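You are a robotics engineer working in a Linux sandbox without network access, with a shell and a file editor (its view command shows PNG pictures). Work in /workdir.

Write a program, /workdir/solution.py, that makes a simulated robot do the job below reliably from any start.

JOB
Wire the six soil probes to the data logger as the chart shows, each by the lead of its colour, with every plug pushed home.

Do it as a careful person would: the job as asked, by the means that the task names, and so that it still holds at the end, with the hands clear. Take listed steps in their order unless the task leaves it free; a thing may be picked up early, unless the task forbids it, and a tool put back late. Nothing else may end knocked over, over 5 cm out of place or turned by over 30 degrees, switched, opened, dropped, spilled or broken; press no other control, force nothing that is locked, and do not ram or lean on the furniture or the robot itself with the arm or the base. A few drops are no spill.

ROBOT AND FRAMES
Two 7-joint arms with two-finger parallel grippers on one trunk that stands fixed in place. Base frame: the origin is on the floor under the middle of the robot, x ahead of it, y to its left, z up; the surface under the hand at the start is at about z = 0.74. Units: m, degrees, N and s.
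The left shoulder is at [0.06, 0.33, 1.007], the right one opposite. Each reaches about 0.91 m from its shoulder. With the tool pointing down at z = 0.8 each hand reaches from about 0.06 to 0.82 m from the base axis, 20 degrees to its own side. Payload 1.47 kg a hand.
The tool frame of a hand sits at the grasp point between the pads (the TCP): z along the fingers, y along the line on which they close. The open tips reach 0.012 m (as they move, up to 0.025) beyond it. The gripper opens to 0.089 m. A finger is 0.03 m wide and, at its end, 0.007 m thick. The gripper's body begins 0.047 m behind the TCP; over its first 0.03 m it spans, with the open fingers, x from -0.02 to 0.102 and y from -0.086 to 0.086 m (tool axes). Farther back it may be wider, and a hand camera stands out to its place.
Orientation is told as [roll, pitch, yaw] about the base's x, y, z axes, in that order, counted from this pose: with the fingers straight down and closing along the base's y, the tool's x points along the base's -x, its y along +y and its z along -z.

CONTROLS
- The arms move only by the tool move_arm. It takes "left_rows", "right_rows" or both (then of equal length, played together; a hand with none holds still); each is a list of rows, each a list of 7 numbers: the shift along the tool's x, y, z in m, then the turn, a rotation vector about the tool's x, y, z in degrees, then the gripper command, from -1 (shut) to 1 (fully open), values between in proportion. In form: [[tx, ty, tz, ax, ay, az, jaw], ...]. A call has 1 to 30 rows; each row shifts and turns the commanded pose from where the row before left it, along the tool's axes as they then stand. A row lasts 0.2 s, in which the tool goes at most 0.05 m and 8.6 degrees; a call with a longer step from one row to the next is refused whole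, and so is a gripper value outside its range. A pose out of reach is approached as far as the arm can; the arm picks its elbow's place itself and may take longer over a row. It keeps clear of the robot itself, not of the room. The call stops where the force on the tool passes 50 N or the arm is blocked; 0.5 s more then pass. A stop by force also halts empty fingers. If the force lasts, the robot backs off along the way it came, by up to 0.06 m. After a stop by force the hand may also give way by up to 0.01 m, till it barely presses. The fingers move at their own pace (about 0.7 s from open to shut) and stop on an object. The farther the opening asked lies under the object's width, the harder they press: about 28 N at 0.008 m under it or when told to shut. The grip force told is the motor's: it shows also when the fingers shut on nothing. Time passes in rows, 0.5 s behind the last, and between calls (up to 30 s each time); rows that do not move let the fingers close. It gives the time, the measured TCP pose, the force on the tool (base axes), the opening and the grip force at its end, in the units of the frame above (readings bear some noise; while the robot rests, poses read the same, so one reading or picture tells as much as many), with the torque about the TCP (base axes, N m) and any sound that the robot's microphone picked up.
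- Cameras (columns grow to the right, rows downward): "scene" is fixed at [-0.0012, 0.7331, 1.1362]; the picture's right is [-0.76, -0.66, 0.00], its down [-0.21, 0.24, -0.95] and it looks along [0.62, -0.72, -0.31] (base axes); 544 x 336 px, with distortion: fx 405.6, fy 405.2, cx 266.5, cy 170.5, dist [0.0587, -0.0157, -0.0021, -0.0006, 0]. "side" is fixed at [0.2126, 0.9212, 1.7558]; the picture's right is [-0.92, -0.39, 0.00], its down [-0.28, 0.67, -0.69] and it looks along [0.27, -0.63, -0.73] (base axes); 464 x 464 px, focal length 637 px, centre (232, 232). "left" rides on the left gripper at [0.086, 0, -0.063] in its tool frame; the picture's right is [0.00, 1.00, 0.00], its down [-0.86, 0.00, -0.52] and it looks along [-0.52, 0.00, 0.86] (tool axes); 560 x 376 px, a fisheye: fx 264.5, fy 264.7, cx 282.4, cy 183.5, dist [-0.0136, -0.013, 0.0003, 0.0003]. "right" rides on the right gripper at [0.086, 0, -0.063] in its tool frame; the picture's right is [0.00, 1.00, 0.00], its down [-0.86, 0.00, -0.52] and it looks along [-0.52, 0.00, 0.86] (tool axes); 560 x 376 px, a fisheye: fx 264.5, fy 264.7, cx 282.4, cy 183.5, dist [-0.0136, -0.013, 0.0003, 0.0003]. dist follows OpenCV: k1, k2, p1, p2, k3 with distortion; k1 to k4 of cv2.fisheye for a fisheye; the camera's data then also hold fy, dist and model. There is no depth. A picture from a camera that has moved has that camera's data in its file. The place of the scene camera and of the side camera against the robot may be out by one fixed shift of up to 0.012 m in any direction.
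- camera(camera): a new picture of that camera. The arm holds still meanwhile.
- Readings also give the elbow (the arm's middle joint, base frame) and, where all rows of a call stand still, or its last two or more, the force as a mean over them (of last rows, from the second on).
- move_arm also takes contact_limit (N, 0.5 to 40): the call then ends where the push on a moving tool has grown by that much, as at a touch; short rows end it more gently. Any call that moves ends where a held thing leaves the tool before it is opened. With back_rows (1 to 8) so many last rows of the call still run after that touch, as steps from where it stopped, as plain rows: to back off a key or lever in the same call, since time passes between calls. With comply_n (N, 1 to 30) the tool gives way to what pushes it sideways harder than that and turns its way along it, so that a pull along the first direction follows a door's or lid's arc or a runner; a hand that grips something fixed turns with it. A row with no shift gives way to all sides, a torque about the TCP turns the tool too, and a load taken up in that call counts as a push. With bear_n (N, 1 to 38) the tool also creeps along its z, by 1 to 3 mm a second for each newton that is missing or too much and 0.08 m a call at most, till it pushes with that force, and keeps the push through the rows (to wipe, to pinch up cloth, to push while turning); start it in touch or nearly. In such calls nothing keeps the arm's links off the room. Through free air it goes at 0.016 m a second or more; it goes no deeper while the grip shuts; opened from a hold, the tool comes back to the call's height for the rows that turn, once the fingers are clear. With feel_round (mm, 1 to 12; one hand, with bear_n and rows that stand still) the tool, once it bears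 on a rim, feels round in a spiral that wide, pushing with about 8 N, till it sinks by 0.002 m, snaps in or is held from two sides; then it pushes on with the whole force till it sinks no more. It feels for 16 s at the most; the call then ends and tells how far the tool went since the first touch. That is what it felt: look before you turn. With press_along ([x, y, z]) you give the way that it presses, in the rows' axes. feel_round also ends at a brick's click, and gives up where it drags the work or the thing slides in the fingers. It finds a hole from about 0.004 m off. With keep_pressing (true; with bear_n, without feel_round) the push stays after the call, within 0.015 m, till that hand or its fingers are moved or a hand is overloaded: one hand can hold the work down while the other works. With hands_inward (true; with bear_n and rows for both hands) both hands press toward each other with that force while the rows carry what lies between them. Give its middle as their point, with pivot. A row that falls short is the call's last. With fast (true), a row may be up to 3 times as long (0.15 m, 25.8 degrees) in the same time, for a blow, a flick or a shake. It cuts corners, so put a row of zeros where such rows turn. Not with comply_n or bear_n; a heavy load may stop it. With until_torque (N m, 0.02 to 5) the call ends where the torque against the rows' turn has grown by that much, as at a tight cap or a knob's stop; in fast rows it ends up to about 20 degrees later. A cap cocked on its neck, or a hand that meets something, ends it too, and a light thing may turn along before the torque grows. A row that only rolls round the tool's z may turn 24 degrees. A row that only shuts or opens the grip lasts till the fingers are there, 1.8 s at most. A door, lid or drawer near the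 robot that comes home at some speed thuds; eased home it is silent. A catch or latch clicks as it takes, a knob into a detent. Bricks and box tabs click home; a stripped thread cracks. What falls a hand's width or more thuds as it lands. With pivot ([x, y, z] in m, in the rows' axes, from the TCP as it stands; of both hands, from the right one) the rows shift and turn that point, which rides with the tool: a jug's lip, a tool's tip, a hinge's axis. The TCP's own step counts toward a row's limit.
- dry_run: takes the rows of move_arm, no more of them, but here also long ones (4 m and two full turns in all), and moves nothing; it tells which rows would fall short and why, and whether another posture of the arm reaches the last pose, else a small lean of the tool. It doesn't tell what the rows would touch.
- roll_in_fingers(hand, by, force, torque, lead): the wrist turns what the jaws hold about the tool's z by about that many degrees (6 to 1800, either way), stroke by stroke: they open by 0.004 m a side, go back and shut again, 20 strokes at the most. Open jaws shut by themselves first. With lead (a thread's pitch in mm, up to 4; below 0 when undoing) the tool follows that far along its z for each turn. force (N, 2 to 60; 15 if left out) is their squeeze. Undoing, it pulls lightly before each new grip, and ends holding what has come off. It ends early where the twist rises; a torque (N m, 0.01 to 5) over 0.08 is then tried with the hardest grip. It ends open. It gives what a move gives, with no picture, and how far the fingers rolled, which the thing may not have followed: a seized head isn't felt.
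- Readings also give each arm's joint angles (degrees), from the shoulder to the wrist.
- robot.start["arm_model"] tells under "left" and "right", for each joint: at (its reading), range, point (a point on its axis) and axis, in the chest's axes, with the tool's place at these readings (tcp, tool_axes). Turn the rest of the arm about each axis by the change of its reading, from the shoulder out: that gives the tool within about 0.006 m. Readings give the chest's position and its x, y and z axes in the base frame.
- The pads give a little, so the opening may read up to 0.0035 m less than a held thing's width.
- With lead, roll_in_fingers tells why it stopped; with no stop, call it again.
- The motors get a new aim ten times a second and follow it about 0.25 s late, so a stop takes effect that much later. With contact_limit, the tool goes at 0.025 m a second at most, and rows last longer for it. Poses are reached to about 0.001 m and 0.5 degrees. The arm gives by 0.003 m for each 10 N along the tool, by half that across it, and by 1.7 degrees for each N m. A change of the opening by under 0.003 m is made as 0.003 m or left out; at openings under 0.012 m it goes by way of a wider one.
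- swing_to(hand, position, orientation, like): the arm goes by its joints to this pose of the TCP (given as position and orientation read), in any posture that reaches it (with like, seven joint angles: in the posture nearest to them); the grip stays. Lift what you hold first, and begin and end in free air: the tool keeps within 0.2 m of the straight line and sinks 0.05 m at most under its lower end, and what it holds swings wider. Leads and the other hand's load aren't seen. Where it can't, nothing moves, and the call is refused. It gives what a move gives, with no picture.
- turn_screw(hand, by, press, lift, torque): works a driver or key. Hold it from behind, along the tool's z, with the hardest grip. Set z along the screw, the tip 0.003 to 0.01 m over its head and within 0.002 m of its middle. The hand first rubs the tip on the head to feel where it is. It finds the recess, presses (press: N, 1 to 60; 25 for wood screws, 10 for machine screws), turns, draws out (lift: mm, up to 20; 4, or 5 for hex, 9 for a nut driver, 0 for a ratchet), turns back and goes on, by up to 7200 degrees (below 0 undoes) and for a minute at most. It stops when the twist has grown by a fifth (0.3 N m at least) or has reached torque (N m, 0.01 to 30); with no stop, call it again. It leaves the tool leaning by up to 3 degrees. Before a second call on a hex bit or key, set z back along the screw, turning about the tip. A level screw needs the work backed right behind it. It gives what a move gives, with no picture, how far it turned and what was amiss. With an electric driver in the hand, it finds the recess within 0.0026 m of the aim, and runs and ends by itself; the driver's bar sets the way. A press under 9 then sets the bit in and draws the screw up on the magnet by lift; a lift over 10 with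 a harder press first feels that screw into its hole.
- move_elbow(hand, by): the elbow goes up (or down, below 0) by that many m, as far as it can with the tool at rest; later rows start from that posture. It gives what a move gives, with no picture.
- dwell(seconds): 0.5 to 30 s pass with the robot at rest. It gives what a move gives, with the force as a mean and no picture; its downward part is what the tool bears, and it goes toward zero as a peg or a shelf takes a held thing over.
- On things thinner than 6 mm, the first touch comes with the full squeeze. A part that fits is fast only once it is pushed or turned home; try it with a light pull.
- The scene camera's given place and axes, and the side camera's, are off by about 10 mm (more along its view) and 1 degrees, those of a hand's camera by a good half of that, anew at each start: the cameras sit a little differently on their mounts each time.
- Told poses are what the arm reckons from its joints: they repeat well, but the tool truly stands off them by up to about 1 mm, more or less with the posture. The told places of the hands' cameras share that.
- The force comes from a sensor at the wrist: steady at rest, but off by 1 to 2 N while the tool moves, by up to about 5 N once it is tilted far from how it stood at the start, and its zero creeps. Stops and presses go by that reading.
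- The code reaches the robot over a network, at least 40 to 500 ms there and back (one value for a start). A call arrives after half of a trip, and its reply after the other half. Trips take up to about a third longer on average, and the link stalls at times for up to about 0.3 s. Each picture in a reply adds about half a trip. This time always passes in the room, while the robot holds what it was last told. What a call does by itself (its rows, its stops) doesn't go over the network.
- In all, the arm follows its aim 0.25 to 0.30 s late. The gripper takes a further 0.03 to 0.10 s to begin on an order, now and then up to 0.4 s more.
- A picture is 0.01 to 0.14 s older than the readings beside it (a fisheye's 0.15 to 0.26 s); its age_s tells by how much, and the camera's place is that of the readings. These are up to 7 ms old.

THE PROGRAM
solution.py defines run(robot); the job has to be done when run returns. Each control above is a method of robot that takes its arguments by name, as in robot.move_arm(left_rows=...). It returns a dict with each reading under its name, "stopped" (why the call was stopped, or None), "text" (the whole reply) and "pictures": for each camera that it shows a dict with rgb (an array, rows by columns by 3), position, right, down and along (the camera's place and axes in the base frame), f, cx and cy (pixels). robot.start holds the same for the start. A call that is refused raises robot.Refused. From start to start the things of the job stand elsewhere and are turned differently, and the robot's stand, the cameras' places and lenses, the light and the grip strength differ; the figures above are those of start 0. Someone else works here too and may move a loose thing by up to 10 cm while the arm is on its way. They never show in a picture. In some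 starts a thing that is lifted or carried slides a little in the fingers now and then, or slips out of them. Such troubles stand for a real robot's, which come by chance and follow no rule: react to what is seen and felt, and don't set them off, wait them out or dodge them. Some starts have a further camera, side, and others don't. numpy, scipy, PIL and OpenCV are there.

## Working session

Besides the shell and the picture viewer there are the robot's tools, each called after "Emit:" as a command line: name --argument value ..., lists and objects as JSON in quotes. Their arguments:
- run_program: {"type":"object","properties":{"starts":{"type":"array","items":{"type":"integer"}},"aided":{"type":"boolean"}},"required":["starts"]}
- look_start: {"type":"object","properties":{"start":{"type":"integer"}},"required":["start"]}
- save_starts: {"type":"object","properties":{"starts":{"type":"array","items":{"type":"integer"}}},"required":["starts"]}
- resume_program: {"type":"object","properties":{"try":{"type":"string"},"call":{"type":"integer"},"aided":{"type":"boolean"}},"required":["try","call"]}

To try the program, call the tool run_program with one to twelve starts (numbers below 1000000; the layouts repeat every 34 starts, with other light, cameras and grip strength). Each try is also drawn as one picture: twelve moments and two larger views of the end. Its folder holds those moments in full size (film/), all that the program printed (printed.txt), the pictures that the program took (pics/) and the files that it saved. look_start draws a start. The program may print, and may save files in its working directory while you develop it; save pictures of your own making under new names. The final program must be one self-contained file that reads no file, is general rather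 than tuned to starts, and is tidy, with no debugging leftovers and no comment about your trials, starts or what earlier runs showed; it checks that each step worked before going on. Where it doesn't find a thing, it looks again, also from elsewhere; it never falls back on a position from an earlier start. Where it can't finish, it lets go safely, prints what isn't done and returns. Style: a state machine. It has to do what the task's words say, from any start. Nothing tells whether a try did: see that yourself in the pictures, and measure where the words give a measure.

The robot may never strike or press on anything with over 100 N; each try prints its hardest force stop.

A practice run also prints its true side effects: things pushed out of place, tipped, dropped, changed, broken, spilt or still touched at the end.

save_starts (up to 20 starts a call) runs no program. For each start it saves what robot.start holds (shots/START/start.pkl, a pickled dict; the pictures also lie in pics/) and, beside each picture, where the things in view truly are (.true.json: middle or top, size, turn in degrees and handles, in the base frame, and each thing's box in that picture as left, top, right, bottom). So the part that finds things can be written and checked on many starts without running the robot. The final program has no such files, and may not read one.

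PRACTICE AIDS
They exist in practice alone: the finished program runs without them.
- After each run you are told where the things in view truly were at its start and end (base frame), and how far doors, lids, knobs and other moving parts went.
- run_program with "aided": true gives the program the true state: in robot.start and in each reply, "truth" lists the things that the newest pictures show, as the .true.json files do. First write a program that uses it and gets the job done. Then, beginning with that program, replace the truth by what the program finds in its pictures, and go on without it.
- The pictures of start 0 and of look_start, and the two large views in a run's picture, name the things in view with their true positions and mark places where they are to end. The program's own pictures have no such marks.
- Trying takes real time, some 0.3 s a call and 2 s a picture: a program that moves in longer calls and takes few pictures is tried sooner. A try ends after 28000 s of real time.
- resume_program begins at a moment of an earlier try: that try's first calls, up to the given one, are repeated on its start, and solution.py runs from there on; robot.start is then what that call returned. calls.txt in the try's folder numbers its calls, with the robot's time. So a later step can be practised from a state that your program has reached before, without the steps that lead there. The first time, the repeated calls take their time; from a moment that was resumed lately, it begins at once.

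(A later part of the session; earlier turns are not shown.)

```bash
cd /workdir
cat src/p1_geometry.py src/p2_sockets.py
```

```text
"""Wires six soil probes to a data logger as the chart behind the logger shows.

The hand cameras find the sockets, the chart and the plugs. A state machine then takes one plug
after the other from the table, feels it into its socket and pushes it home.
Lengths are in metres and angles in radians, unless they are said to be in degrees.
"""
from collections import Counter
from contextlib import suppress
from dataclasses import dataclass, field, replace
from enum import Enum, auto
from itertools import dropwhile, permutations, product

import cv2
import numpy as np
from scipy.ndimage import map_coordinates, maximum_filter
from scipy.optimize import least_squares, linear_sum_assignment
from scipy.spatial.transform import Rotation
from scipy.special import expit

UP = np.array([0.0, 0.0, 1.0])
DEG = np.pi / 180
HANDS = ("right", "left")
FINGERS_DOWN = np.diag([-1.0, 1.0, -1.0])


class Trouble(Exception):
    """A step did not work."""


class Refusal(Trouble):
    """The robot would not make a move."""


class Snag(Trouble):
    """The hand can't take what it holds any farther."""


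# ---------------------------------------------------------------- geometry

def wrap(angle):
    return (angle + np.pi) % (2 * np.pi) - np.pi


def norm(v):
    return np.linalg.norm(v, axis=-1)


def unit(v):
    return v / norm(v)[..., None]


def heading(yaw, rise=0.0):
    return np.array([np.cos(yaw) * np.cos(rise), np.sin(yaw) * np.cos(rise), np.sin(rise)])


def at_height(point, z):
    return np.array([point[0], point[1], z])


def grid(origin, right, down, columns, rows):
    return origin + columns[None, :, None] * right + rows[:, None, None] * down


def attitude(yaw, lean=0.0, roll=0.0):
    """Tool axes: the fingers lean toward the heading, and the whole is rolled about the heading."""
    return Rotation.from_euler("ZXY", [yaw, roll, -lean]).as_matrix() @ FINGERS_DOWN


def attitude_angles(axes):
    yaw, roll, pitch = Rotation.from_matrix(axes @ FINGERS_DOWN).as_euler("ZXY")
    return np.array([yaw, -pitch, roll])


def poses_between(start, goal, count, turns=0):
    """Poses evenly spread from one to another. The yaw goes the short way, plus so many whole turns."""
    angles = attitude_angles(start[1])
    turn = wrap(attitude_angles(goal[1]) - angles) + [2 * np.pi * turns, 0, 0]
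    return [(start[0] + share * (goal[0] - start[0]), attitude(*(angles + share * turn)))
            for share in np.linspace(0, 1, count)]


class View:
    """A picture of a fisheye hand camera, with the camera's place."""

    def __init__(self, picture, hand, mount, grey=None):
        self.hand, self.grey = hand, grey
        self.rgb = np.asarray(picture["rgb"])
        self.focal = np.array([picture["f"], picture.get("fy", picture["f"])])
        self.centre = np.array([picture["cx"], picture["cy"]])
        self.dist = np.array(picture["dist"], float)
        self.told_place = np.array(picture["position"], float)
        self.told_axes = np.column_stack([picture["right"], picture["down"], picture["along"]])
        self.remount(mount)

    def remount(self, mount):
        """Corrects the told place by a shift and a turn in the camera's own axes."""
        self.place = self.told_place + self.told_axes @ mount[:3]
        self.axes = self.told_axes @ Rotation.from_rotvec(mount[3:]).as_matrix()

    def _bent(self, angle):
        return angle * np.polyval([*self.dist[3::-1], 1.0], angle ** 2)

    def pixel(self, points):
        local = (points - self.place) @ self.axes
        radius = norm(local[..., :2]) + 1e-12
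        scale = self._bent(np.arctan2(radius, local[..., 2])) / radius
        return local[..., :2] * scale[..., None] * self.focal + self.centre

    def ray(self, pixels):
        offset = (pixels - self.centre) / self.focal
        radius = angle = norm(offset) + 1e-12
        for _ in range(6):
            angle = angle + radius - self._bent(angle)
        sideways = offset * (np.sin(angle) / radius)[..., None]
        return np.concatenate([sideways, np.cos(angle)[..., None]], -1) @ self.axes.T

    def shows(self, points, margin=6):
        pixels = self.pixel(points)
        inside = (pixels > margin) & (pixels < np.array(self.rgb.shape[1::-1]) - margin)
        return inside.all(-1) & (norm((pixels - self.centre) / self.focal) < 1.0)

    def sample(self, points, image=None):
        pixels = self.pixel(points).astype(np.float32)
        image = self.rgb if image is None else image
        return cv2.remap(image.astype(np.float32), pixels[..., 0], pixels[..., 1], cv2.INTER_LINEAR)


# ---------------------------------------------------------------- the logger and the planters

TABLE_Z = 0.74
SOCKET_HEIGHT = 0.045
LABEL_HEIGHT = 0.022  # over the socket
FACE_STEP = 0.0005
LOGGER = 1  # the boxes are listed from left to right


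@dataclass
class Box:
    """The logger or a planter: its socket row's middle, and the yaw of the way into the sockets."""
    kind: str
    middle: np.ndarray
    yaw: float
    labels: list = field(default_factory=list)

    SHAPES = {  # sockets, their pitch, and the width, depth and height
        "logger": (6, 0.045, 0.285, 0.11, 0.088),
        "planter": (3, 0.070, 0.200, 0.11, 0.114),
    }

    @property
    def inward(self):
        return heading(self.yaw)

    @property
    def across(self):
        return heading(self.yaw - np.pi / 2)

    @property
    def centre(self):
        depth, height = self.SHAPES[self.kind][3:]
        return self.middle + depth / 2 * self.inward + (height / 2 - SOCKET_HEIGHT) * UP

    @property
    def sockets(self):
        count, pitch = self.SHAPES[self.kind][:2]
        return self.middle + np.outer((np.arange(count) - (count - 1) / 2) * pitch, self.across)

    @property
    def marks(self):
        """The sockets, then their labels."""
        return np.vstack([self.sockets, self.sockets + LABEL_HEIGHT * UP])

    def moved(self, change):
        return replace(self, middle=self.middle + change[:3], yaw=self.yaw + change[3])

    def face(self, centre, half):
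        """A square grid of points on the face."""
        span = np.arange(-round(half / FACE_STEP), round(half / FACE_STEP) + 1) * FACE_STEP
        return grid(centre, self.across, -UP, span, span)

    def distance(self, points):
        """How far the points are from the box; below zero inside it."""
        size = np.array(self.SHAPES[self.kind][2:])
        beyond = np.abs((points - self.centre) @ np.column_stack([self.across, self.inward, UP])) - size / 2
        return norm(np.maximum(beyond, 0)) + np.minimum(beyond.max(-1), 0)


def likeness(image, model):
    match = cv2.matchTemplate(image.astype(np.float32), model.astype(np.float32), cv2.TM_CCOEFF_NORMED)
    return np.pad(np.nan_to_num(match), len(model) // 2)


def ring_likeness(patch, kind, step):
    """How much each place of a head-on picture of a box's face looks like a socket's ring."""
    half = round(0.0105 / step)
    radius = np.hypot(*np.mgrid[-half:half + 1, -half:half + 1]) * step
    ring, hole = (expit((r - radius) / 0.0007) for r in (0.008, 0.0026))
    if kind == "logger":
        image, model = patch.mean(2) / (patch.mean() + 1), ring - hole
    else:
        log = np.log(patch + 8)
        image = np.dstack([log[..., 0] - log[..., 2], 0.6 * log[..., 0]])
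        model = np.dstack([ring - 0.6 * hole, -0.2 * ring - 0.6 * hole])
    return likeness(image, model)


def find_boxes(view, kind):
    """All boxes of a kind whose whole socket row is in view, the clearest first."""
    z = TABLE_Z + SOCKET_HEIGHT
    rings = []
    for x in np.arange(view.place[0] + 0.1, 0.88, 0.04):
        points = grid(np.array([x, view.place[1], z]), heading(-np.pi / 2), -UP,
                      np.arange(-0.5, 0.5, 0.001), np.arange(-0.04, 0.04, 0.001))
        match = ring_likeness(view.sample(points), kind, 0.001)
        for peak in zip(*np.nonzero((match > 0.62) & (match == maximum_filter(match, 9)))):
            ray = points[peak] - view.place
            place = view.place + ray * (z - view.place[2]) / ray[2]
            if abs(place[0] - x) < 0.03:
                rings.append((match[peak], place))
    scores, places = [], []
    for score, place in sorted(rings, key=lambda ring: -ring[0]):
        if all(norm(place - other) > 0.008 for other in places):
            scores.append(score)
            places.append(place)
    count, pitch = Box.SHAPES[kind][:2]
    found = []
    for first in places:
        for last in places:
            span = last - first
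            yaw = np.arctan2(span[0], -span[1])
            if abs(norm(span) / (pitch * (count - 1)) - 1) < 0.1 and abs(yaw) < 45 * DEG:
                misses = norm(np.linspace(first, last, count)[:, None] - np.array(places))
                if misses.min(1).max() < 0.006:
                    found.append((np.take(scores, misses.argmin(1)).mean(), Box(kind, (first + last) / 2, yaw)))
    return [box for _, box in sorted(found, key=lambda entry: -entry[0])]


def find_mark(view, box, place, reach, label=None):
    """The pixel of the socket ring, or of the given label, within reach of its expected place, or None."""
    ray = place - view.place
    if not view.shows(place) or unit(ray) @ box.inward < 0.4 or norm(ray) > 0.6:
        return None
    points = box.face(place, reach + 0.0125)
    patch = view.sample(points)
    match = ring_likeness(patch, box.kind, FACE_STEP) if label is None else likeness(patch.mean(2), label)
    i, j = np.unravel_index(match.argmax(), match.shape)
    if match[i, j] < (0.72 if label is None else 0.82) or match[i - 1:i + 2, j - 1:j + 2].min() <= 0:
        return None
    down, right = ((a - c) / (2 * (a - 2 * b + c) - 1e-9)
                   for a, b, c in (match[i - 1:i + 2, j], match[i, j - 1:j + 2]))
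    return view.pixel(points[i, j] + FACE_STEP * (right * box.across - down * UP))


def find_marks(view, box, reach, filled=()):
    """The numbers and the pixels of those of the box's marks that the view shows."""
    models = [None] * len(box.sockets) + box.labels
    pixels = [None if i in filled else find_mark(view, box, place, reach, model)
              for i, (place, model) in enumerate(zip(box.marks, models))]
    seen = [i for i, pixel in enumerate(pixels) if pixel is not None]
    return seen, np.array([pixels[i] for i in seen]).reshape(-1, 2)


def learn_labels(views, box):
    """Pictures of the labels over the sockets, which stay in sight when the sockets are filled."""
    labels = []
    for socket in box.sockets:
        patches = [view.sample(box.face(socket + LABEL_HEIGHT * UP, 0.012)).mean(2)
                   for view in views if find_mark(view, box, socket, 0.002) is not None]
        if not patches:
            raise Trouble(f"a socket of a {box.kind} is not in sight")
        labels.append(np.median([(patch - patch.mean()) / (patch.std() + 1) for patch in patches], 0))
    return labels


def track_box(view, box, filled):
    """The box where the view shows it, if that is near where it was. Else None."""
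    change = np.zeros(3)

    def moved(change):
        return box.moved(np.insert(change, 2, 0))

    def misses(change):
        return view.pixel(moved(change).marks[seen]) - pixels

    for reach in (0.014, 0.004):
        seen, pixels = find_marks(view, moved(change), reach, filled)
        if not seen:
            return None
        change = least_squares(lambda x: np.r_[misses(x).ravel() / 0.4, x / [0.005, 0.005, 0.01]],
                               change, loss="soft_l1", x_scale=0.001).x
    sure = len(seen) > 1 or norm(change[:2]) < 0.003
    return moved(change) if sure and np.median(norm(misses(change))) < 1.5 else None


def search_box(view, box):
    """The box at the place round about where its row of labels fits best."""
    best, found = 0, box
    offsets = np.round((box.sockets - box.middle) @ box.across * 1000).astype(int)
    sideways = np.arange(-0.27, 0.27, 0.001)
    for ahead in np.arange(-0.12, 0.121, 0.005):
        for turn in np.arange(-30, 31, 6) * DEG:
            guess = box.moved([*ahead * box.inward, turn])
            strip = view.sample(grid(guess.middle + LABEL_HEIGHT * UP, guess.across, -UP, sideways,
                                     np.arange(-0.015, 0.0151, 0.001))).mean(2)
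            match = sum(np.roll(likeness(strip, label[::2, ::2]).max(0), -offset)
                        for label, offset in zip(box.labels, offsets))
            if match.max() > best:
                best, found = match.max(), guess.moved([*sideways[match.argmax()] * guess.across, 0])
    return found


def calibrate(views, boxes):
    """Fits the boxes' places and the cameras' mounts to all views.

    Returns the boxes, the mounts by hand, and for each view the misses of its rings in pixels.
    """
    def unpack(x):
        mounts = dict(zip(HANDS, x[:12].reshape(2, 6)))
        for view in views:
            view.remount(mounts[view.hand])
        return [box.moved(change) for box, change in zip(boxes, x[12:].reshape(-1, 4))], mounts

    def misses(x):
        sockets = [box.sockets for box in unpack(x)[0]]
        return [np.vstack([view.pixel(row[seen]) - pixels for row, (seen, pixels) in zip(sockets, found)])
                for view, found in zip(views, rings)]

    def residuals(x):
        return np.r_[np.vstack(misses(x)).ravel() / 0.4, x[:12] / np.tile(np.repeat([0.006, 0.012], 3), 2),
                     x[12:] / 0.05]

    x = np.zeros(12 + 4 * len(boxes))
    for reach in (0.016, 0.006, 0.003):
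        fitted = unpack(x)[0]
        rings = [[find_marks(view, box, reach) for box in fitted] for view in views]
        x = least_squares(residuals, x, loss="cauchy", x_scale=0.001).x
    return *unpack(x), [norm(miss) for miss in misses(x)]
```

```bash
cd /workdir; cat src/p3_plugs.py src/p4_chart.py
```

```text
# ---------------------------------------------------------------- the plugs

BARREL_RADIUS = 0.0065
BARREL_HALF = 0.014
BOOT_LENGTH = 0.010
PIN_LENGTH = 0.014
PLUG_PROFILE = np.array([  # along the plug, and its radius there
    [-0.02, 0.0045], [-0.01, 0.007], [-0.003, 0.007], [0.003, 0.007], [0.01, 0.007], [0.02, 0.003], [0.026, 0.003]])
PLUG_SPAN = np.arange(-126, 53, 2)  # millimetres from the barrel's middle toward the pin
PLUG_SPACING = 0.011  # two plugs can't lie closer than this
MAP_STEP = 0.0015
TAIL_STEP = 0.009
HUES = {  # log(red / green) and log(blue / green), counted from the grey of the table
    "red": (0.86, -0.07), "yellow": (0.10, -0.82), "green": (-0.57, -0.46),
    "blue": (-0.45, 0.57), "purple": (0.45, 0.75), "white": (0.0, 0.0),
}


@dataclass
class Plug:
    """The middle of a plug's barrel and the way that its pin points."""
    colour: str
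    middle: np.ndarray
    yaw: float
    rise: float = 0.0
    score: float = 0.0
    clutter: np.ndarray = field(default_factory=lambda: np.zeros(len(PLUG_SPAN)))  # how much leads are in the fingers' way
    tail: tuple = ()  # points along its lead, from the boot on

    @property
    def axis(self):
        return heading(self.yaw, self.rise)

    @property
    def tip(self):
        return self.middle + self.axis * (BARREL_HALF + PIN_LENGTH)

    @property
    def boot(self):
        return self.middle - self.axis * (BARREL_HALF + BOOT_LENGTH / 2)

    def part(self, ahead):
        """The place and the yaw of the axis so far ahead of the barrel's middle. Behind the boot it follows the lead."""
        count = -(ahead + BARREL_HALF + BOOT_LENGTH) / TAIL_STEP - 1
        i = round(count)
        if not 0 < i < len(self.tail) - 1:
            return self.middle + ahead * self.axis, self.yaw
        way = (self.tail[i - 1] - self.tail[i + 1]) / 2
        return self.tail[i] + (i - count) * way, np.arctan2(way[1], way[0])

    def distance(self, points):
        """How far the points are from the plug's boot, barrel and pin."""
        spine = self.middle + np.outer(PLUG_PROFILE[:, 0], self.axis)
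        return (norm(points[..., None, :] - spine) - PLUG_PROFILE[:, 1]).min(-1)

    def moved(self, change):
        """Shifted forward, to the left and up, then turned by a yaw and a rise."""
        shift = np.column_stack([heading(self.yaw), heading(self.yaw + np.pi / 2), UP]) @ change[:3]
        return replace(self, middle=self.middle + shift, yaw=wrap(self.yaw + change[3]), rise=self.rise + change[4])

    def seen_from(self, place, frame):
        """The plug in the frame that has this origin and these axes."""
        x, y, z = self.axis @ frame
        return replace(self, middle=(self.middle - place) @ frame, yaw=np.arctan2(y, x), rise=np.arcsin(z))

    def outline(self, eye, rays, blur):
        """How far each ray meets the plug's colour (barrel and cable), and how far its black boot."""
        slope = rays @ self.axis
        steep = np.sqrt(1 - slope ** 2)
        offset = self.middle - eye
        nearest = (slope * (rays @ offset) - offset @ self.axis) / steep ** 2
        miss = np.abs(np.cross(rays, self.axis) @ offset) / steep

        def meets(start, end, radius):
            inside = np.sqrt(np.maximum(radius ** 2 - miss ** 2, 0)) * np.abs(slope)
            return (expit((radius - miss) / blur) * expit(((nearest - start) * steep + inside) / blur)
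                    * expit(((end - nearest) * steep + inside) / blur))

        back = -BARREL_HALF - BOOT_LENGTH
        barrel = meets(-BARREL_HALF, BARREL_HALF, BARREL_RADIUS)
        boot = meets(back, -BARREL_HALF, np.interp(nearest, [back, -BARREL_HALF], [0.003, 0.0045]))
        cable = meets(back - 0.02, back, 0.002)
        from_behind = slope > 0
        boot = boot * (1 - np.where(from_behind, cable, barrel))
        return np.maximum(barrel, cable) * (1 - boot), boot


def disc(diameter, step):
    size = 2 * round(diameter / step / 2) + 1
    return cv2.getStructuringElement(cv2.MORPH_ELLIPSE, (size, size))


def ramp(values, low, high):
    return np.clip((values - low) / (high - low), 0, 1).astype(np.float32)


def table_grid(boxes):
    """Points over the table in front of the boxes, as high as the axis of a lying plug."""
    middle = boxes[LOGGER].middle - (SOCKET_HEIGHT - BARREL_RADIUS) * UP
    return grid(middle, heading(0), heading(np.pi / 2), np.arange(-0.36, 0.06, MAP_STEP), np.arange(-0.54, 0.54, MAP_STEP))


def open_table(view, points, boxes):
    """Which points the view shows steeply enough, and with no box in the way."""
    back = view.place - points
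    visible = view.shows(points) & (unit(back)[..., 2] > 0.55)
    for box in boxes:
        for height in np.arange(0, 0.14, 0.025):
            visible &= box.distance(points + back * height / back[..., 2:]) > 0.004
    return visible


def colour_maps(view, points, step):
    """For a level grid of points: how far each shows each lead's colour, and the black of a boot."""
    log = (np.log(view.sample(points) + 6) - view.grey).astype(np.float32)
    red, blue = log[..., 0] - log[..., 1], log[..., 2] - log[..., 1]
    maps = {}
    for colour, (hue_red, hue_blue) in HUES.items():
        strength = hue_red ** 2 + hue_blue ** 2
        if strength:
            along, aside = red * hue_red + blue * hue_blue, red * hue_blue - blue * hue_red
            maps[colour] = ramp((along - np.abs(aside)) / strength, 0.1, 0.7)
    light = cv2.GaussianBlur(log.mean(2), (0, 0), 0.0005 / step)
    around = cv2.medianBlur((50 * np.clip(light + 3, 0, 5)).astype(np.uint8), len(disc(0.04, step))) / 50 - 3
    maps["white"] = (ramp(cv2.morphologyEx(light, cv2.MORPH_TOPHAT, disc(0.021, step)), 0.06, 0.25)
                     * ramp(light - around, 0.02, 0.14) * ramp(light, -0.7, -0.45) * ramp(np.hypot(red, blue), 0.4, 0.25))
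    dark = cv2.morphologyEx(log.max(2), cv2.MORPH_BLACKHAT, disc(0.017, step))
    maps["black"] = ramp(dark, 0.3, 1.1) * ramp(np.hypot(red, blue), 0.9, 0.4)
    return maps


def distinct(plugs):
    """The best seen of the plugs that stand for the same thing, the best first."""
    kept = []
    for plug in sorted(plugs, key=lambda plug: -plug.score):
        if all(norm(plug.middle - other.middle) > PLUG_SPACING and norm(plug.boot - other.boot) > 0.007 for other in kept):
            kept.append(plug)
    return kept


def other_leads(maps, colour):
    """Where the maps clearly show a lead that is not of this colour."""
    leads = {**maps, "white": ramp(cv2.blur(maps["white"], (2, 2)), 0.6, 1)}
    return np.minimum(sum(leads[name] for name in HUES if name != colour), 1)


def read_map(image, points, places):
    """A map's values at the places. The columns of its grid of points follow x, and the rows follow y."""
    cells = (places - points[0, 0]) / MAP_STEP
    return map_coordinates(image, [cells[..., 1], cells[..., 0]], order=1)


def trace_lead(image, points, plug):
    """Points along the first stretch of a plug's lead. Where the map of its colour doesn't show it, it goes straight on."""
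    place, yaw, tail = plug.middle - (BARREL_HALF + BOOT_LENGTH) * plug.axis, plug.yaw, []
    for _ in range(16):
        yaws = yaw + np.arange(-35, 36, 5) * DEG
        probes = place - np.multiply.outer(np.arange(0.004, 0.021, 0.002), [*map(heading, yaws)])
        seen = read_map(image, points, probes).mean(0) * np.cos(yaws - yaw)
        if seen.max() > 0.25:
            yaw = yaws[seen.argmax()]
        place = place - TAIL_STEP * heading(yaw)
        tail.append(place)
    return tuple(tail)


def find_clutter(maps, points, plug):
    """Along the plug and its lead: 1 where a lead crosses, and a little where one lies beside or its own is lost."""
    places, yaws = zip(*map(plug.part, PLUG_SPAN / 1000))
    lefts = np.array([heading(yaw + np.pi / 2) for yaw in yaws])
    others, every = other_leads(maps, plug.colour), other_leads(maps, None)

    def seen(image, asides):
        return ramp(read_map(image, points, places + np.multiply.outer(asides, lefts) / 1000), 0.4, 0.8)

    left, right = (seen(every, [side * 11, side * 12]).max(0) for side in (1, -1))
    crossing = np.max([np.minimum(np.roll(left, k), np.roll(right, -k)) for k in range(-6, 7)], 0)
    lost = (PLUG_SPAN < -40) * (1 - seen(2 * maps[plug.colour], [-2, 0, 2]).max(0))
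    beside = np.vstack([seen(others, np.arange(-18, 19, 2)), seen(every, [-18, -16, -14, 14, 16, 18]), lost])
    return np.max([crossing, ramp(seen(others, [-2, 0, 2]).mean(0), 0.3, 0.9), 0.2 * beside.max(0)], 0)


def find_plugs(maps, points, colour):
    """The plugs of a colour in the maps of the table. Other leads may lie over them."""
    own = maps[colour]
    covered = np.maximum(own, 0.6 * other_leads(maps, colour))
    rows, columns = np.nonzero(cv2.GaussianBlur(own, (0, 0), 0.003 / MAP_STEP) > 0.52)
    yaws = np.arange(0, 2 * np.pi, 10 * DEG)

    def share(image, along, aside):
        """For each place and yaw: a map's mean over these millimetres along and beside the plug."""
        offsets = np.multiply.outer(np.exp(1j * yaws), np.add.outer(along, 1j * np.array(aside))) / (1000 * MAP_STEP)
        spots = np.round(np.add.outer(columns + 1j * rows, offsets))
        return image[np.clip(spots.imag.astype(int), 0, points.shape[0] - 1),
                     np.clip(spots.real.astype(int), 0, points.shape[1] - 1)].mean((-2, -1))

    barrel = share(covered, np.linspace(-12, 12, 7), [-4, 0, 4])
    spill = (share(own, np.linspace(-12, 12, 5), [-11, 11]) + share(own, [-21, 21], [-5, 5])) / 2
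    boot = 0.4 + 0.5 * ramp(share(maps["black"], [-22, -20, -18], [-1.5, 1.5]), 0.1, 0.7)
    scores = barrel * (1 - spill) * (boot + 0.1 * share(own, [-29, -33], [0]))
    plugs = distinct([Plug(colour, points[rows[i], columns[i]], wrap(yaws[k]), 0.0, scores[i, k])
                      for i, k in enumerate(scores.argmax(1)) if scores[i, k] > 0.5])
    for plug in plugs:
        plug.tail = trace_lead(own, points, plug)
        plug.clutter = find_clutter(maps, points, plug)
    return plugs


def fit_plug(views, plug, leeway):
    """Fits the plug's outline to the views. `leeway` is how far off it may be, as in Plug.moved.

    The score of the result is the share of the expected colour and black that the views show,
    where no other lead hides them.
    """
    step, patches = 0.0006, []
    for view in views:
        points = grid(plug.middle, plug.axis, heading(plug.yaw + np.pi / 2),
                      np.arange(-0.05, 0.04, step), np.arange(-0.025, 0.025, step))
        maps, window = colour_maps(view, points, step), np.s_[21:-9, 20:-20]
        blur = 0.6 * norm(plug.middle - view.place) / view.focal[0]
        clear = 1 - 0.7 * other_leads(maps, plug.colour)[window]
        patches.append((view.place, unit(points[window] - view.place), blur, clear,
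                        clear * np.array([maps[plug.colour][window], maps["black"][window]])))

    def compare(change):
        return [(clear * np.array(plug.moved(change).outline(*sight)), seen) for *sight, clear, seen in patches]

    def residuals(change):
        return np.r_[np.concatenate([(drawn - seen).ravel() for drawn, seen in compare(change)]), 2 * change / leeway]

    change = least_squares(residuals, np.zeros(5), x_scale=[0.001] * 3 + [0.05] * 2, ftol=1e-4, max_nfev=25).x
    shares = [(drawn * seen).sum((1, 2)) / (drawn ** 2).sum((1, 2)) for drawn, seen in compare(change)]
    return replace(plug.moved(change), score=float(np.min(np.array(shares) @ [0.7, 0.3])))


# ---------------------------------------------------------------- the chart

@dataclass
class Socket:
    """A socket by its box and its number on that box, and the colour of the lead that belongs in it."""
    box: int
    number: int
    colour: str
    done: bool = False  # a plug is in it, and stays there
    home: bool = False


def chart_rows(view, logger):
    """Guesses at the two ends of each colour's bar on the chart, and at the step from row to row.

    The white bar hardly shows, so there is one guess for each row that is left for it.
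    """
    step = 0.001
    points = grid(at_height(logger.middle + 0.13 * logger.inward, TABLE_Z), heading(-np.pi / 2),
                  -heading(0, 60 * DEG), np.arange(-0.32, 0.32, step), np.arange(-0.4, -0.04, step))
    maps, bars = colour_maps(view, points, step), {}
    for colour in [name for name in HUES if name != "white"]:
        mask = cv2.morphologyEx((maps[colour] > 0.7).astype(np.uint8), cv2.MORPH_OPEN, np.ones((7, 25), np.uint8))
        mask = cv2.morphologyEx(mask, cv2.MORPH_CLOSE, np.ones((1, 75), np.uint8))
        _, labels, sizes, _ = cv2.connectedComponentsWithStats(mask)
        for label, (left, _, width, height, area) in enumerate(sizes):
            if 150 < width < 270 and 10 < area / width < 30 and height < 45:
                rows, columns = np.nonzero(labels == label)
                ends = np.array([left, left + width - 1])
                bars[colour] = points[np.polyval(np.polyfit(columns, rows, 1), ends).round().astype(int), ends]
    if len(bars) < len(HUES) - 1:
        return []
    ends = np.array(list(bars.values()))
    drops = ends[:, :, 2].mean(1).max() - ends[:, :, 2].mean(1)
    numbers = np.round(drops / np.median(np.diff(np.sort(drops)))).astype(int)
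    pitch, top = np.polyfit(numbers, ends.reshape(-1, 6), 1).reshape(2, 2, 3)
    free = [n for n in range(numbers.max() - 5, 6) if n not in numbers]
    return [({**bars, "white": top + n * pitch}, pitch) for n in free]


def glyph_match(view, centre, right, down, box, number):
    """How much the sign at a place on the chart looks like the label over a socket."""
    cell = np.arange(-0.017, 0.017, FACE_STEP)
    sign = view.sample(grid(centre, right, down, cell, cell)).mean(2)
    return likeness(-sign if box.kind == "logger" else sign, box.labels[number]).max()


def read_chart(views, boxes):
    """The twelve sockets with their colours, or None where the views don't tell them for sure.

    The letters and digits on the chart are matched with the labels over the sockets.
    """
    places = [[(b, n) for b, box in enumerate(boxes) for n in range(len(box.sockets)) if box.kind == kind]
              for kind in ("planter", "logger")]

    def match_table(view, bars, pitch):
        table = np.zeros((2, len(HUES), 6))
        for side, row, column in np.ndindex(table.shape):
            left, right = bars[list(HUES)[row]]
            b, n = places[side][column]
            table[side, row, column] = glyph_match(
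                view, left + (right - left) * (-0.185, 1.19)[side], (right - left) / 0.19,
                pitch[side] / 0.025, boxes[b], n)
        return table

    tables = []
    for view in views:
        guesses = [match_table(view, *guess) for guess in chart_rows(view, boxes[LOGGER])]
        if guesses:
            tables.append(max(guesses, key=lambda table: table.max(2).sum()))
    sockets = []
    for side, table in zip(places, np.max(tables, 0) if tables else []):
        rows, columns = linear_sum_assignment(table, maximize=True)
        if np.sum((table.argmax(1) != columns) | (table[rows, columns] < 0.65)) > 1:
            return None
        sockets += [Socket(*side[column], colour) for colour, column in zip(HUES, columns)]
    return sockets or None
```

```bash
cd /workdir; cat src/p5_arm.py
```

```text
# ---------------------------------------------------------------- the arms

FULL_GAP = 0.0888
TRAVEL_Z = 0.93
TO_AND_FRO = np.array([1, 1, -1, -1, -1, -1, 1, 1]) / 2


@dataclass(frozen=True)
class Posture:
    """A side for the elbow: its swivel, the span that counts as this side, and joint angles in degrees."""
    swivel: float
    span: tuple
    joints: tuple


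ELBOW_IN = Posture(-60 * DEG, (-85 * DEG, -42 * DEG), (106, 52, -98, 106, 50, 86))
ELBOW_OUT = Posture(10 * DEG, (-6 * DEG, 35 * DEG), (25, 5, 5, 111, 0, 66))
ELBOW_ASIDE = replace(ELBOW_OUT, span=(-6 * DEG, 90 * DEG))
ELBOW_UP = {  # the right elbow stays a little inward, as the wall is close on that side
    "right": Posture(-25 * DEG, (-42 * DEG, -14 * DEG), (107, 18, -83, 110, 19, 68)), "left": ELBOW_OUT}


class Kinematics:
    """Where the elbow and the wrist stand for a pose of the tool.

    The swivel tells the elbow's place round the line from shoulder to wrist: 0 is on top, below 0 inward.
    """

    def __init__(self, start, hand):
        model = start["arm_model"][hand]
        points, axes = np.array(model["point"]), unit(np.array(model["axis"]))
        self.side = 1 if hand == "left" else -1
        self.shoulder = points[0] + start["chest position"]
        self.upper_arm, self.forearm = norm(points[3] - points[0]), norm(points[4] - points[3])
        self.crank = np.arccos(abs(unit(points[4] - points[3]) @ axes[4]))
        self.hand_length = abs((model["tcp"] - points[4]) @ axes[6])
        self.hand_offset = norm(np.cross(model["tcp"] - points[4], axes[6]))

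    def azimuth(self, place):
        return np.arctan2(place[1] - self.shoulder[1], place[0] - self.shoulder[0])

    def solve(self, place, axes, swivel):
        """The last joint's angle, the distance from shoulder to wrist, and the elbow's place."""
        fingers = axes[:, 2]
        top = place - self.hand_length * fingers - self.shoulder
        offset = unit(top)
        for _ in range(8):
            wrist = top - self.hand_offset * offset
            line, stretch = unit(wrist), norm(wrist)
            outward = unit(np.array([-line[1], line[0], 0]))
            bulge = np.cos(swivel) * np.cross(line, outward) + np.sin(swivel) * self.side * outward
            bend = np.arccos(np.clip((stretch ** 2 + self.forearm ** 2 - self.upper_arm ** 2)
                                     / (2 * stretch * self.forearm), -1, 1))
            ahead = np.cos(bend + self.crank) * line - np.sin(bend + self.crank) * bulge
            offset = unit(ahead - (ahead @ fingers) * fingers)
        elbow = self.shoulder + wrist - self.forearm * (np.cos(bend) * line - np.sin(bend) * bulge)
        return -self.side * np.arctan2(offset @ axes[:, 1], -offset @ axes[:, 0]) % (2 * np.pi) - np.pi, stretch, elbow

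    def within_reach(self, place, axes):
        """The place, drawn in toward the shoulder as far as it takes to get there with ease."""
        inward = unit(at_height(self.shoulder - place, 0))
        while self.solve(place, axes, 0)[1] > 0.6:
            place = place + 0.01 * inward
        return place

    def whole_turns(self, start, start_joint, goal, goal_joint):
        """The whole turns that the wrist's stop adds to the short way from one pose to another."""
        short_way = wrap(attitude_angles(goal[1])[0] - attitude_angles(start[1])[0])
        sweep = self.azimuth(goal[0]) - self.azimuth(start[0])
        return round((self.side * (goal_joint - start_joint) + sweep - short_way) / (2 * np.pi))


class Arm:
    """One arm with its gripper and camera. `readings` is shared by both arms and kept up to date."""

    def __init__(self, robot, hand, readings):
        self.robot, self.hand, self.readings = robot, hand, readings
        self.model = Kinematics(robot.start, hand)
        self.side = self.model.side
        self.jaw = 1.0
        self.mount, self.grey = np.zeros(6), np.zeros(3)
        self.heard, self.jammed = "", False
        self.free_force = np.zeros(3)  # what the sensor last read in free air
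        self.aim = self.pose  # the commanded pose; the measured one scatters round it

    def _read(self, name):
        return np.array(self.readings[f"{self.hand}_{name}"], float)

    @property
    def place(self):
        return self._read("position")

    @property
    def axes(self):
        return Rotation.from_euler("xyz", self._read("orientation"), degrees=True).as_matrix() @ FINGERS_DOWN

    @property
    def pose(self):
        return self.place, self.axes

    @property
    def joints(self):
        return np.radians(self._read("joint angles"))

    @property
    def swivel(self):
        pose, elbow = self.pose, self._read("elbow")
        return min(np.arange(-100, 90, 5) * DEG, key=lambda swivel: norm(self.model.solve(*pose, swivel)[2] - elbow))

    @property
    def force(self):
        return self._read("contact_force")

    @property
    def tug(self):
        """The force with which something draws the hand aside or down."""
        return np.minimum(self.force - self.free_force, [np.inf, np.inf, 0])

    @property
    def torque(self):
        return self._read("wrist_torque")

    @property
    def gap(self):
        return float(self._read("finger_gap"))

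    def _call(self, control, **arguments):
        """Returns whether the control ran to its end."""
        try:
            reply = control(**arguments)
        except self.robot.Refused as refusal:
            raise Refusal(f"the {self.hand} arm refused a move ({refusal})") from refusal
        self.readings.update(reply)
        self.heard += "".join(line for line in reply["text"].splitlines() if line.startswith("heard"))
        return not reply["stopped"]

    def play(self, steps, rest=0, **options):
        """Runs steps (shift and turn in the tool's axes), then rests. False if it was stopped."""
        rows = [[*map(float, step), self.jaw] for step in [*steps, *np.zeros((rest, 6))]]
        ended = all(self._call(self.robot.move_arm, **{f"{self.hand}_rows": rows[i:i + 30]}, **options)
                    for i in range(0, len(rows), 30))
        place, axes = self.aim
        for step in steps:
            place, axes = place + axes @ step[:3], axes @ Rotation.from_rotvec(step[3:], degrees=True).as_matrix()
        trust = 0.25 if ended and self.is_at(place, axes, 0.002) else 1.0
        turn = Rotation.from_matrix(self.axes @ axes.T).as_rotvec()
        self.aim = place + trust * (self.place - place), Rotation.from_rotvec(trust * turn).as_matrix() @ axes
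        return ended

    def steps(self, *poses, stride=0.04):
        """Steps through the poses, each turn going the short way."""
        place, angles, steps = self.aim[0], attitude_angles(self.aim[1]), []
        for goal, axes in poses:
            change = wrap(attitude_angles(axes) - angles)
            count = int(max(1, np.ceil(norm(goal - place) / stride), np.ceil(np.abs(change).sum() / (8.4 * DEG))))
            for i in range(count):
                before, after = (attitude(*(angles + change * k / count)) for k in (i, i + 1))
                steps.append([*(goal - place) @ before / count,
                              *Rotation.from_matrix(before.T @ after).as_rotvec(degrees=True)])
            place, angles = goal, angles + change
        return steps

    def angle_to(self, axes):
        return Rotation.from_matrix(self.axes.T @ axes).magnitude()

    def is_at(self, place, axes, within=0.006):
        return norm(self.place - place) < within and self.angle_to(axes) < 3 * DEG

    def move(self, *poses, stride=0.04, rest=0, **options):
        """Goes through the poses and checks that it got to the last."""
        if not self.play(self.steps(*poses, stride=stride), rest, **options):
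            raise Trouble(f"the {self.hand} arm was stopped on its way")
        if not self.is_at(*poses[-1]):
            self.play(self.steps(poses[-1], stride=stride), rest, **options)
        self.jammed = not self.is_at(*poses[-1])
        if self.jammed:
            raise Trouble(f"the {self.hand} arm fell short of its goal")

    def feel_toward(self, place, force, stride):
        """Creeps toward a place. Returns whether it touched something on the way."""
        return not self.play(self.steps((place, self.aim[1]), stride=stride), contact_limit=force)

    def shift(self, by, **options):
        self.move((self.aim[0] + by, self.aim[1]), **options)

    def press(self, along, force, steps, **options):
        """Runs steps while it pushes along a direction with a force, as told by the sensor. False if it was stopped."""
        ended = self.play(steps, bear_n=float(force), press_along=(along @ self.axes).tolist(), **options)
        self.aim = self.pose
        return ended

    def bear_down(self, against):
        """Presses on what the fingertips touch, and braces it against a push. Returns whether the pressure stays.

        The more the hand is tilted, the less force its wrist takes.
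        """
        most = 35 * self.axes[2, 2] ** 2
        for _ in range(9):
            force = most if self.force[2] > 8 else 12
            sideways = at_height(self.force - 0.24 * force * against, 0)
            if not self.press(-UP, force, [[*sideways / 9000 @ self.axes, 0, 0, 0]] * 3, rest=1, keep_pressing=True):
                most = max(most - 5, 16)
            elif self.force[2] > 0.8 * most and self.force @ against > 0.1 * most:
                break
        return self.force[2] > 13

    def twist(self, point, along, force, swing, shift, turn):
        """Pushes along a line through the point while it swings to and fro about that line.

        Meanwhile the point also makes the shift and the turn. The swing and the turn are in degrees.
        """
        axes, count = self.axes, len(TO_AND_FRO)
        steps = [[*shift / count @ axes, *(share * swing * along + turn / count) @ axes] for share in TO_AND_FRO]
        self.press(along, force, steps, pivot=((point - self.place) @ axes).tolist())

    def set_gap(self, gap):
        """Returns whether the fingers got there, or to a thing between them, with no stop."""
        jaw, self.jaw = self.jaw, 2 * gap / FULL_GAP - 1
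        return (jaw == self.jaw and abs(self.gap - gap) < 0.002) or self.play([], rest=1)

    def rise(self, spread=FULL_GAP):
        """Lifts the empty hand gently, as a lead may hang on a finger. Spread fingers let it drop."""
        for gap in (0.05, 0.065, 0.065) if self.place[2] < TRAVEL_Z - 0.02 else ():
            top = self.model.within_reach(at_height(self.place, TRAVEL_Z), self.axes)
            if norm(self.tug) < 2 and not self.feel_toward(top, 3, 0.006) and norm(self.tug) < 2:
                self.set_gap(spread)
                return
            self.feel_toward(self.place + 0.015 * self.tug / max(norm(self.tug), 2) - [0.01, 0, 0], 3, 0.004)
            self.set_gap(gap)
        if self.place[2] < TRAVEL_Z - 0.02:
            self.free_force = self.force
            raise Trouble(f"something holds the {self.hand} hand down")

    def travel(self, place, axes, rest=0):
        """Takes the empty hand to a pose in free air, turning the way that its wrist allows."""
        self.rise()
        last_joint = self.model.solve(place, axes, self.swivel)[0]
        turns = self.model.whole_turns(self.pose, self.joints[6], (place, axes), last_joint)
        way = poses_between(self.pose, (place, axes), 7, turns)[1:-1]
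        self.move(*[(self.model.within_reach(*pose), pose[1]) for pose in way], (place, axes), rest=rest)
        self.free_force = self.force

    def swing(self, posture, place, last_joint):
        turn = last_joint - self.model.solve(place, attitude(0), posture.swivel)[0]
        axes, like = attitude(self.side * turn), [*posture.joints, last_joint / DEG]
        orientation = Rotation.from_matrix(axes @ FINGERS_DOWN).as_euler("xyz", degrees=True)
        if not self._call(self.robot.swing_to, hand=self.hand, position=place.tolist(),
                          orientation=orientation.tolist(), like=[float(angle) for angle in like]):
            self.aim = self.pose
            raise Trouble(f"the {self.hand} arm was stopped in a swing")
        self.aim = place, axes

    def take_posture(self, posture, last_joint):
        """Swings the empty hand to a place in free air where the elbow can change sides."""
        self.rise()
        clear = np.array([min(self.place[0], 0.46), self.place[1], max(self.place[2], 0.99)])  # of the tall planters
        self.play(self.steps((self.model.within_reach(clear, self.axes), self.axes)))
        for aside in (0.08, 0.18, 0.26):
            with suppress(Refusal):  # the other hand is in the way
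                place = np.array([0.48, aside * self.side, 0.98])
                return self.swing(posture, place, np.clip(last_joint, -135 * DEG, 135 * DEG))
        raise Trouble(f"the {self.hand} arm finds no way to bring its elbow round")

    def go(self, posture, place, axes, rest=0):
        """Takes the empty hand to a pose, with the elbow on the posture's side. In a long turn the elbow may stray."""
        for first in (True, False):
            if not posture.span[0] <= self.swivel <= posture.span[1] or self.jammed:
                self.take_posture(posture, self.model.solve(place, axes, posture.swivel)[0])
            elif not first:
                break
            self.travel(place, axes, rest)

    def park(self, place):
        """Takes the empty hand out of the other's way. The right elbow goes inward, away from the wall."""
        axes = attitude(self.model.azimuth(place) - self.side * np.sign(self.joints[6]) * 45 * DEG)
        self.go(ELBOW_IN if self.hand == "right" else ELBOW_ASIDE, place, axes)

    def look(self):
        return View(self.robot.camera(camera=self.hand)["pictures"][self.hand], self.hand, self.mount, self.grey)
```

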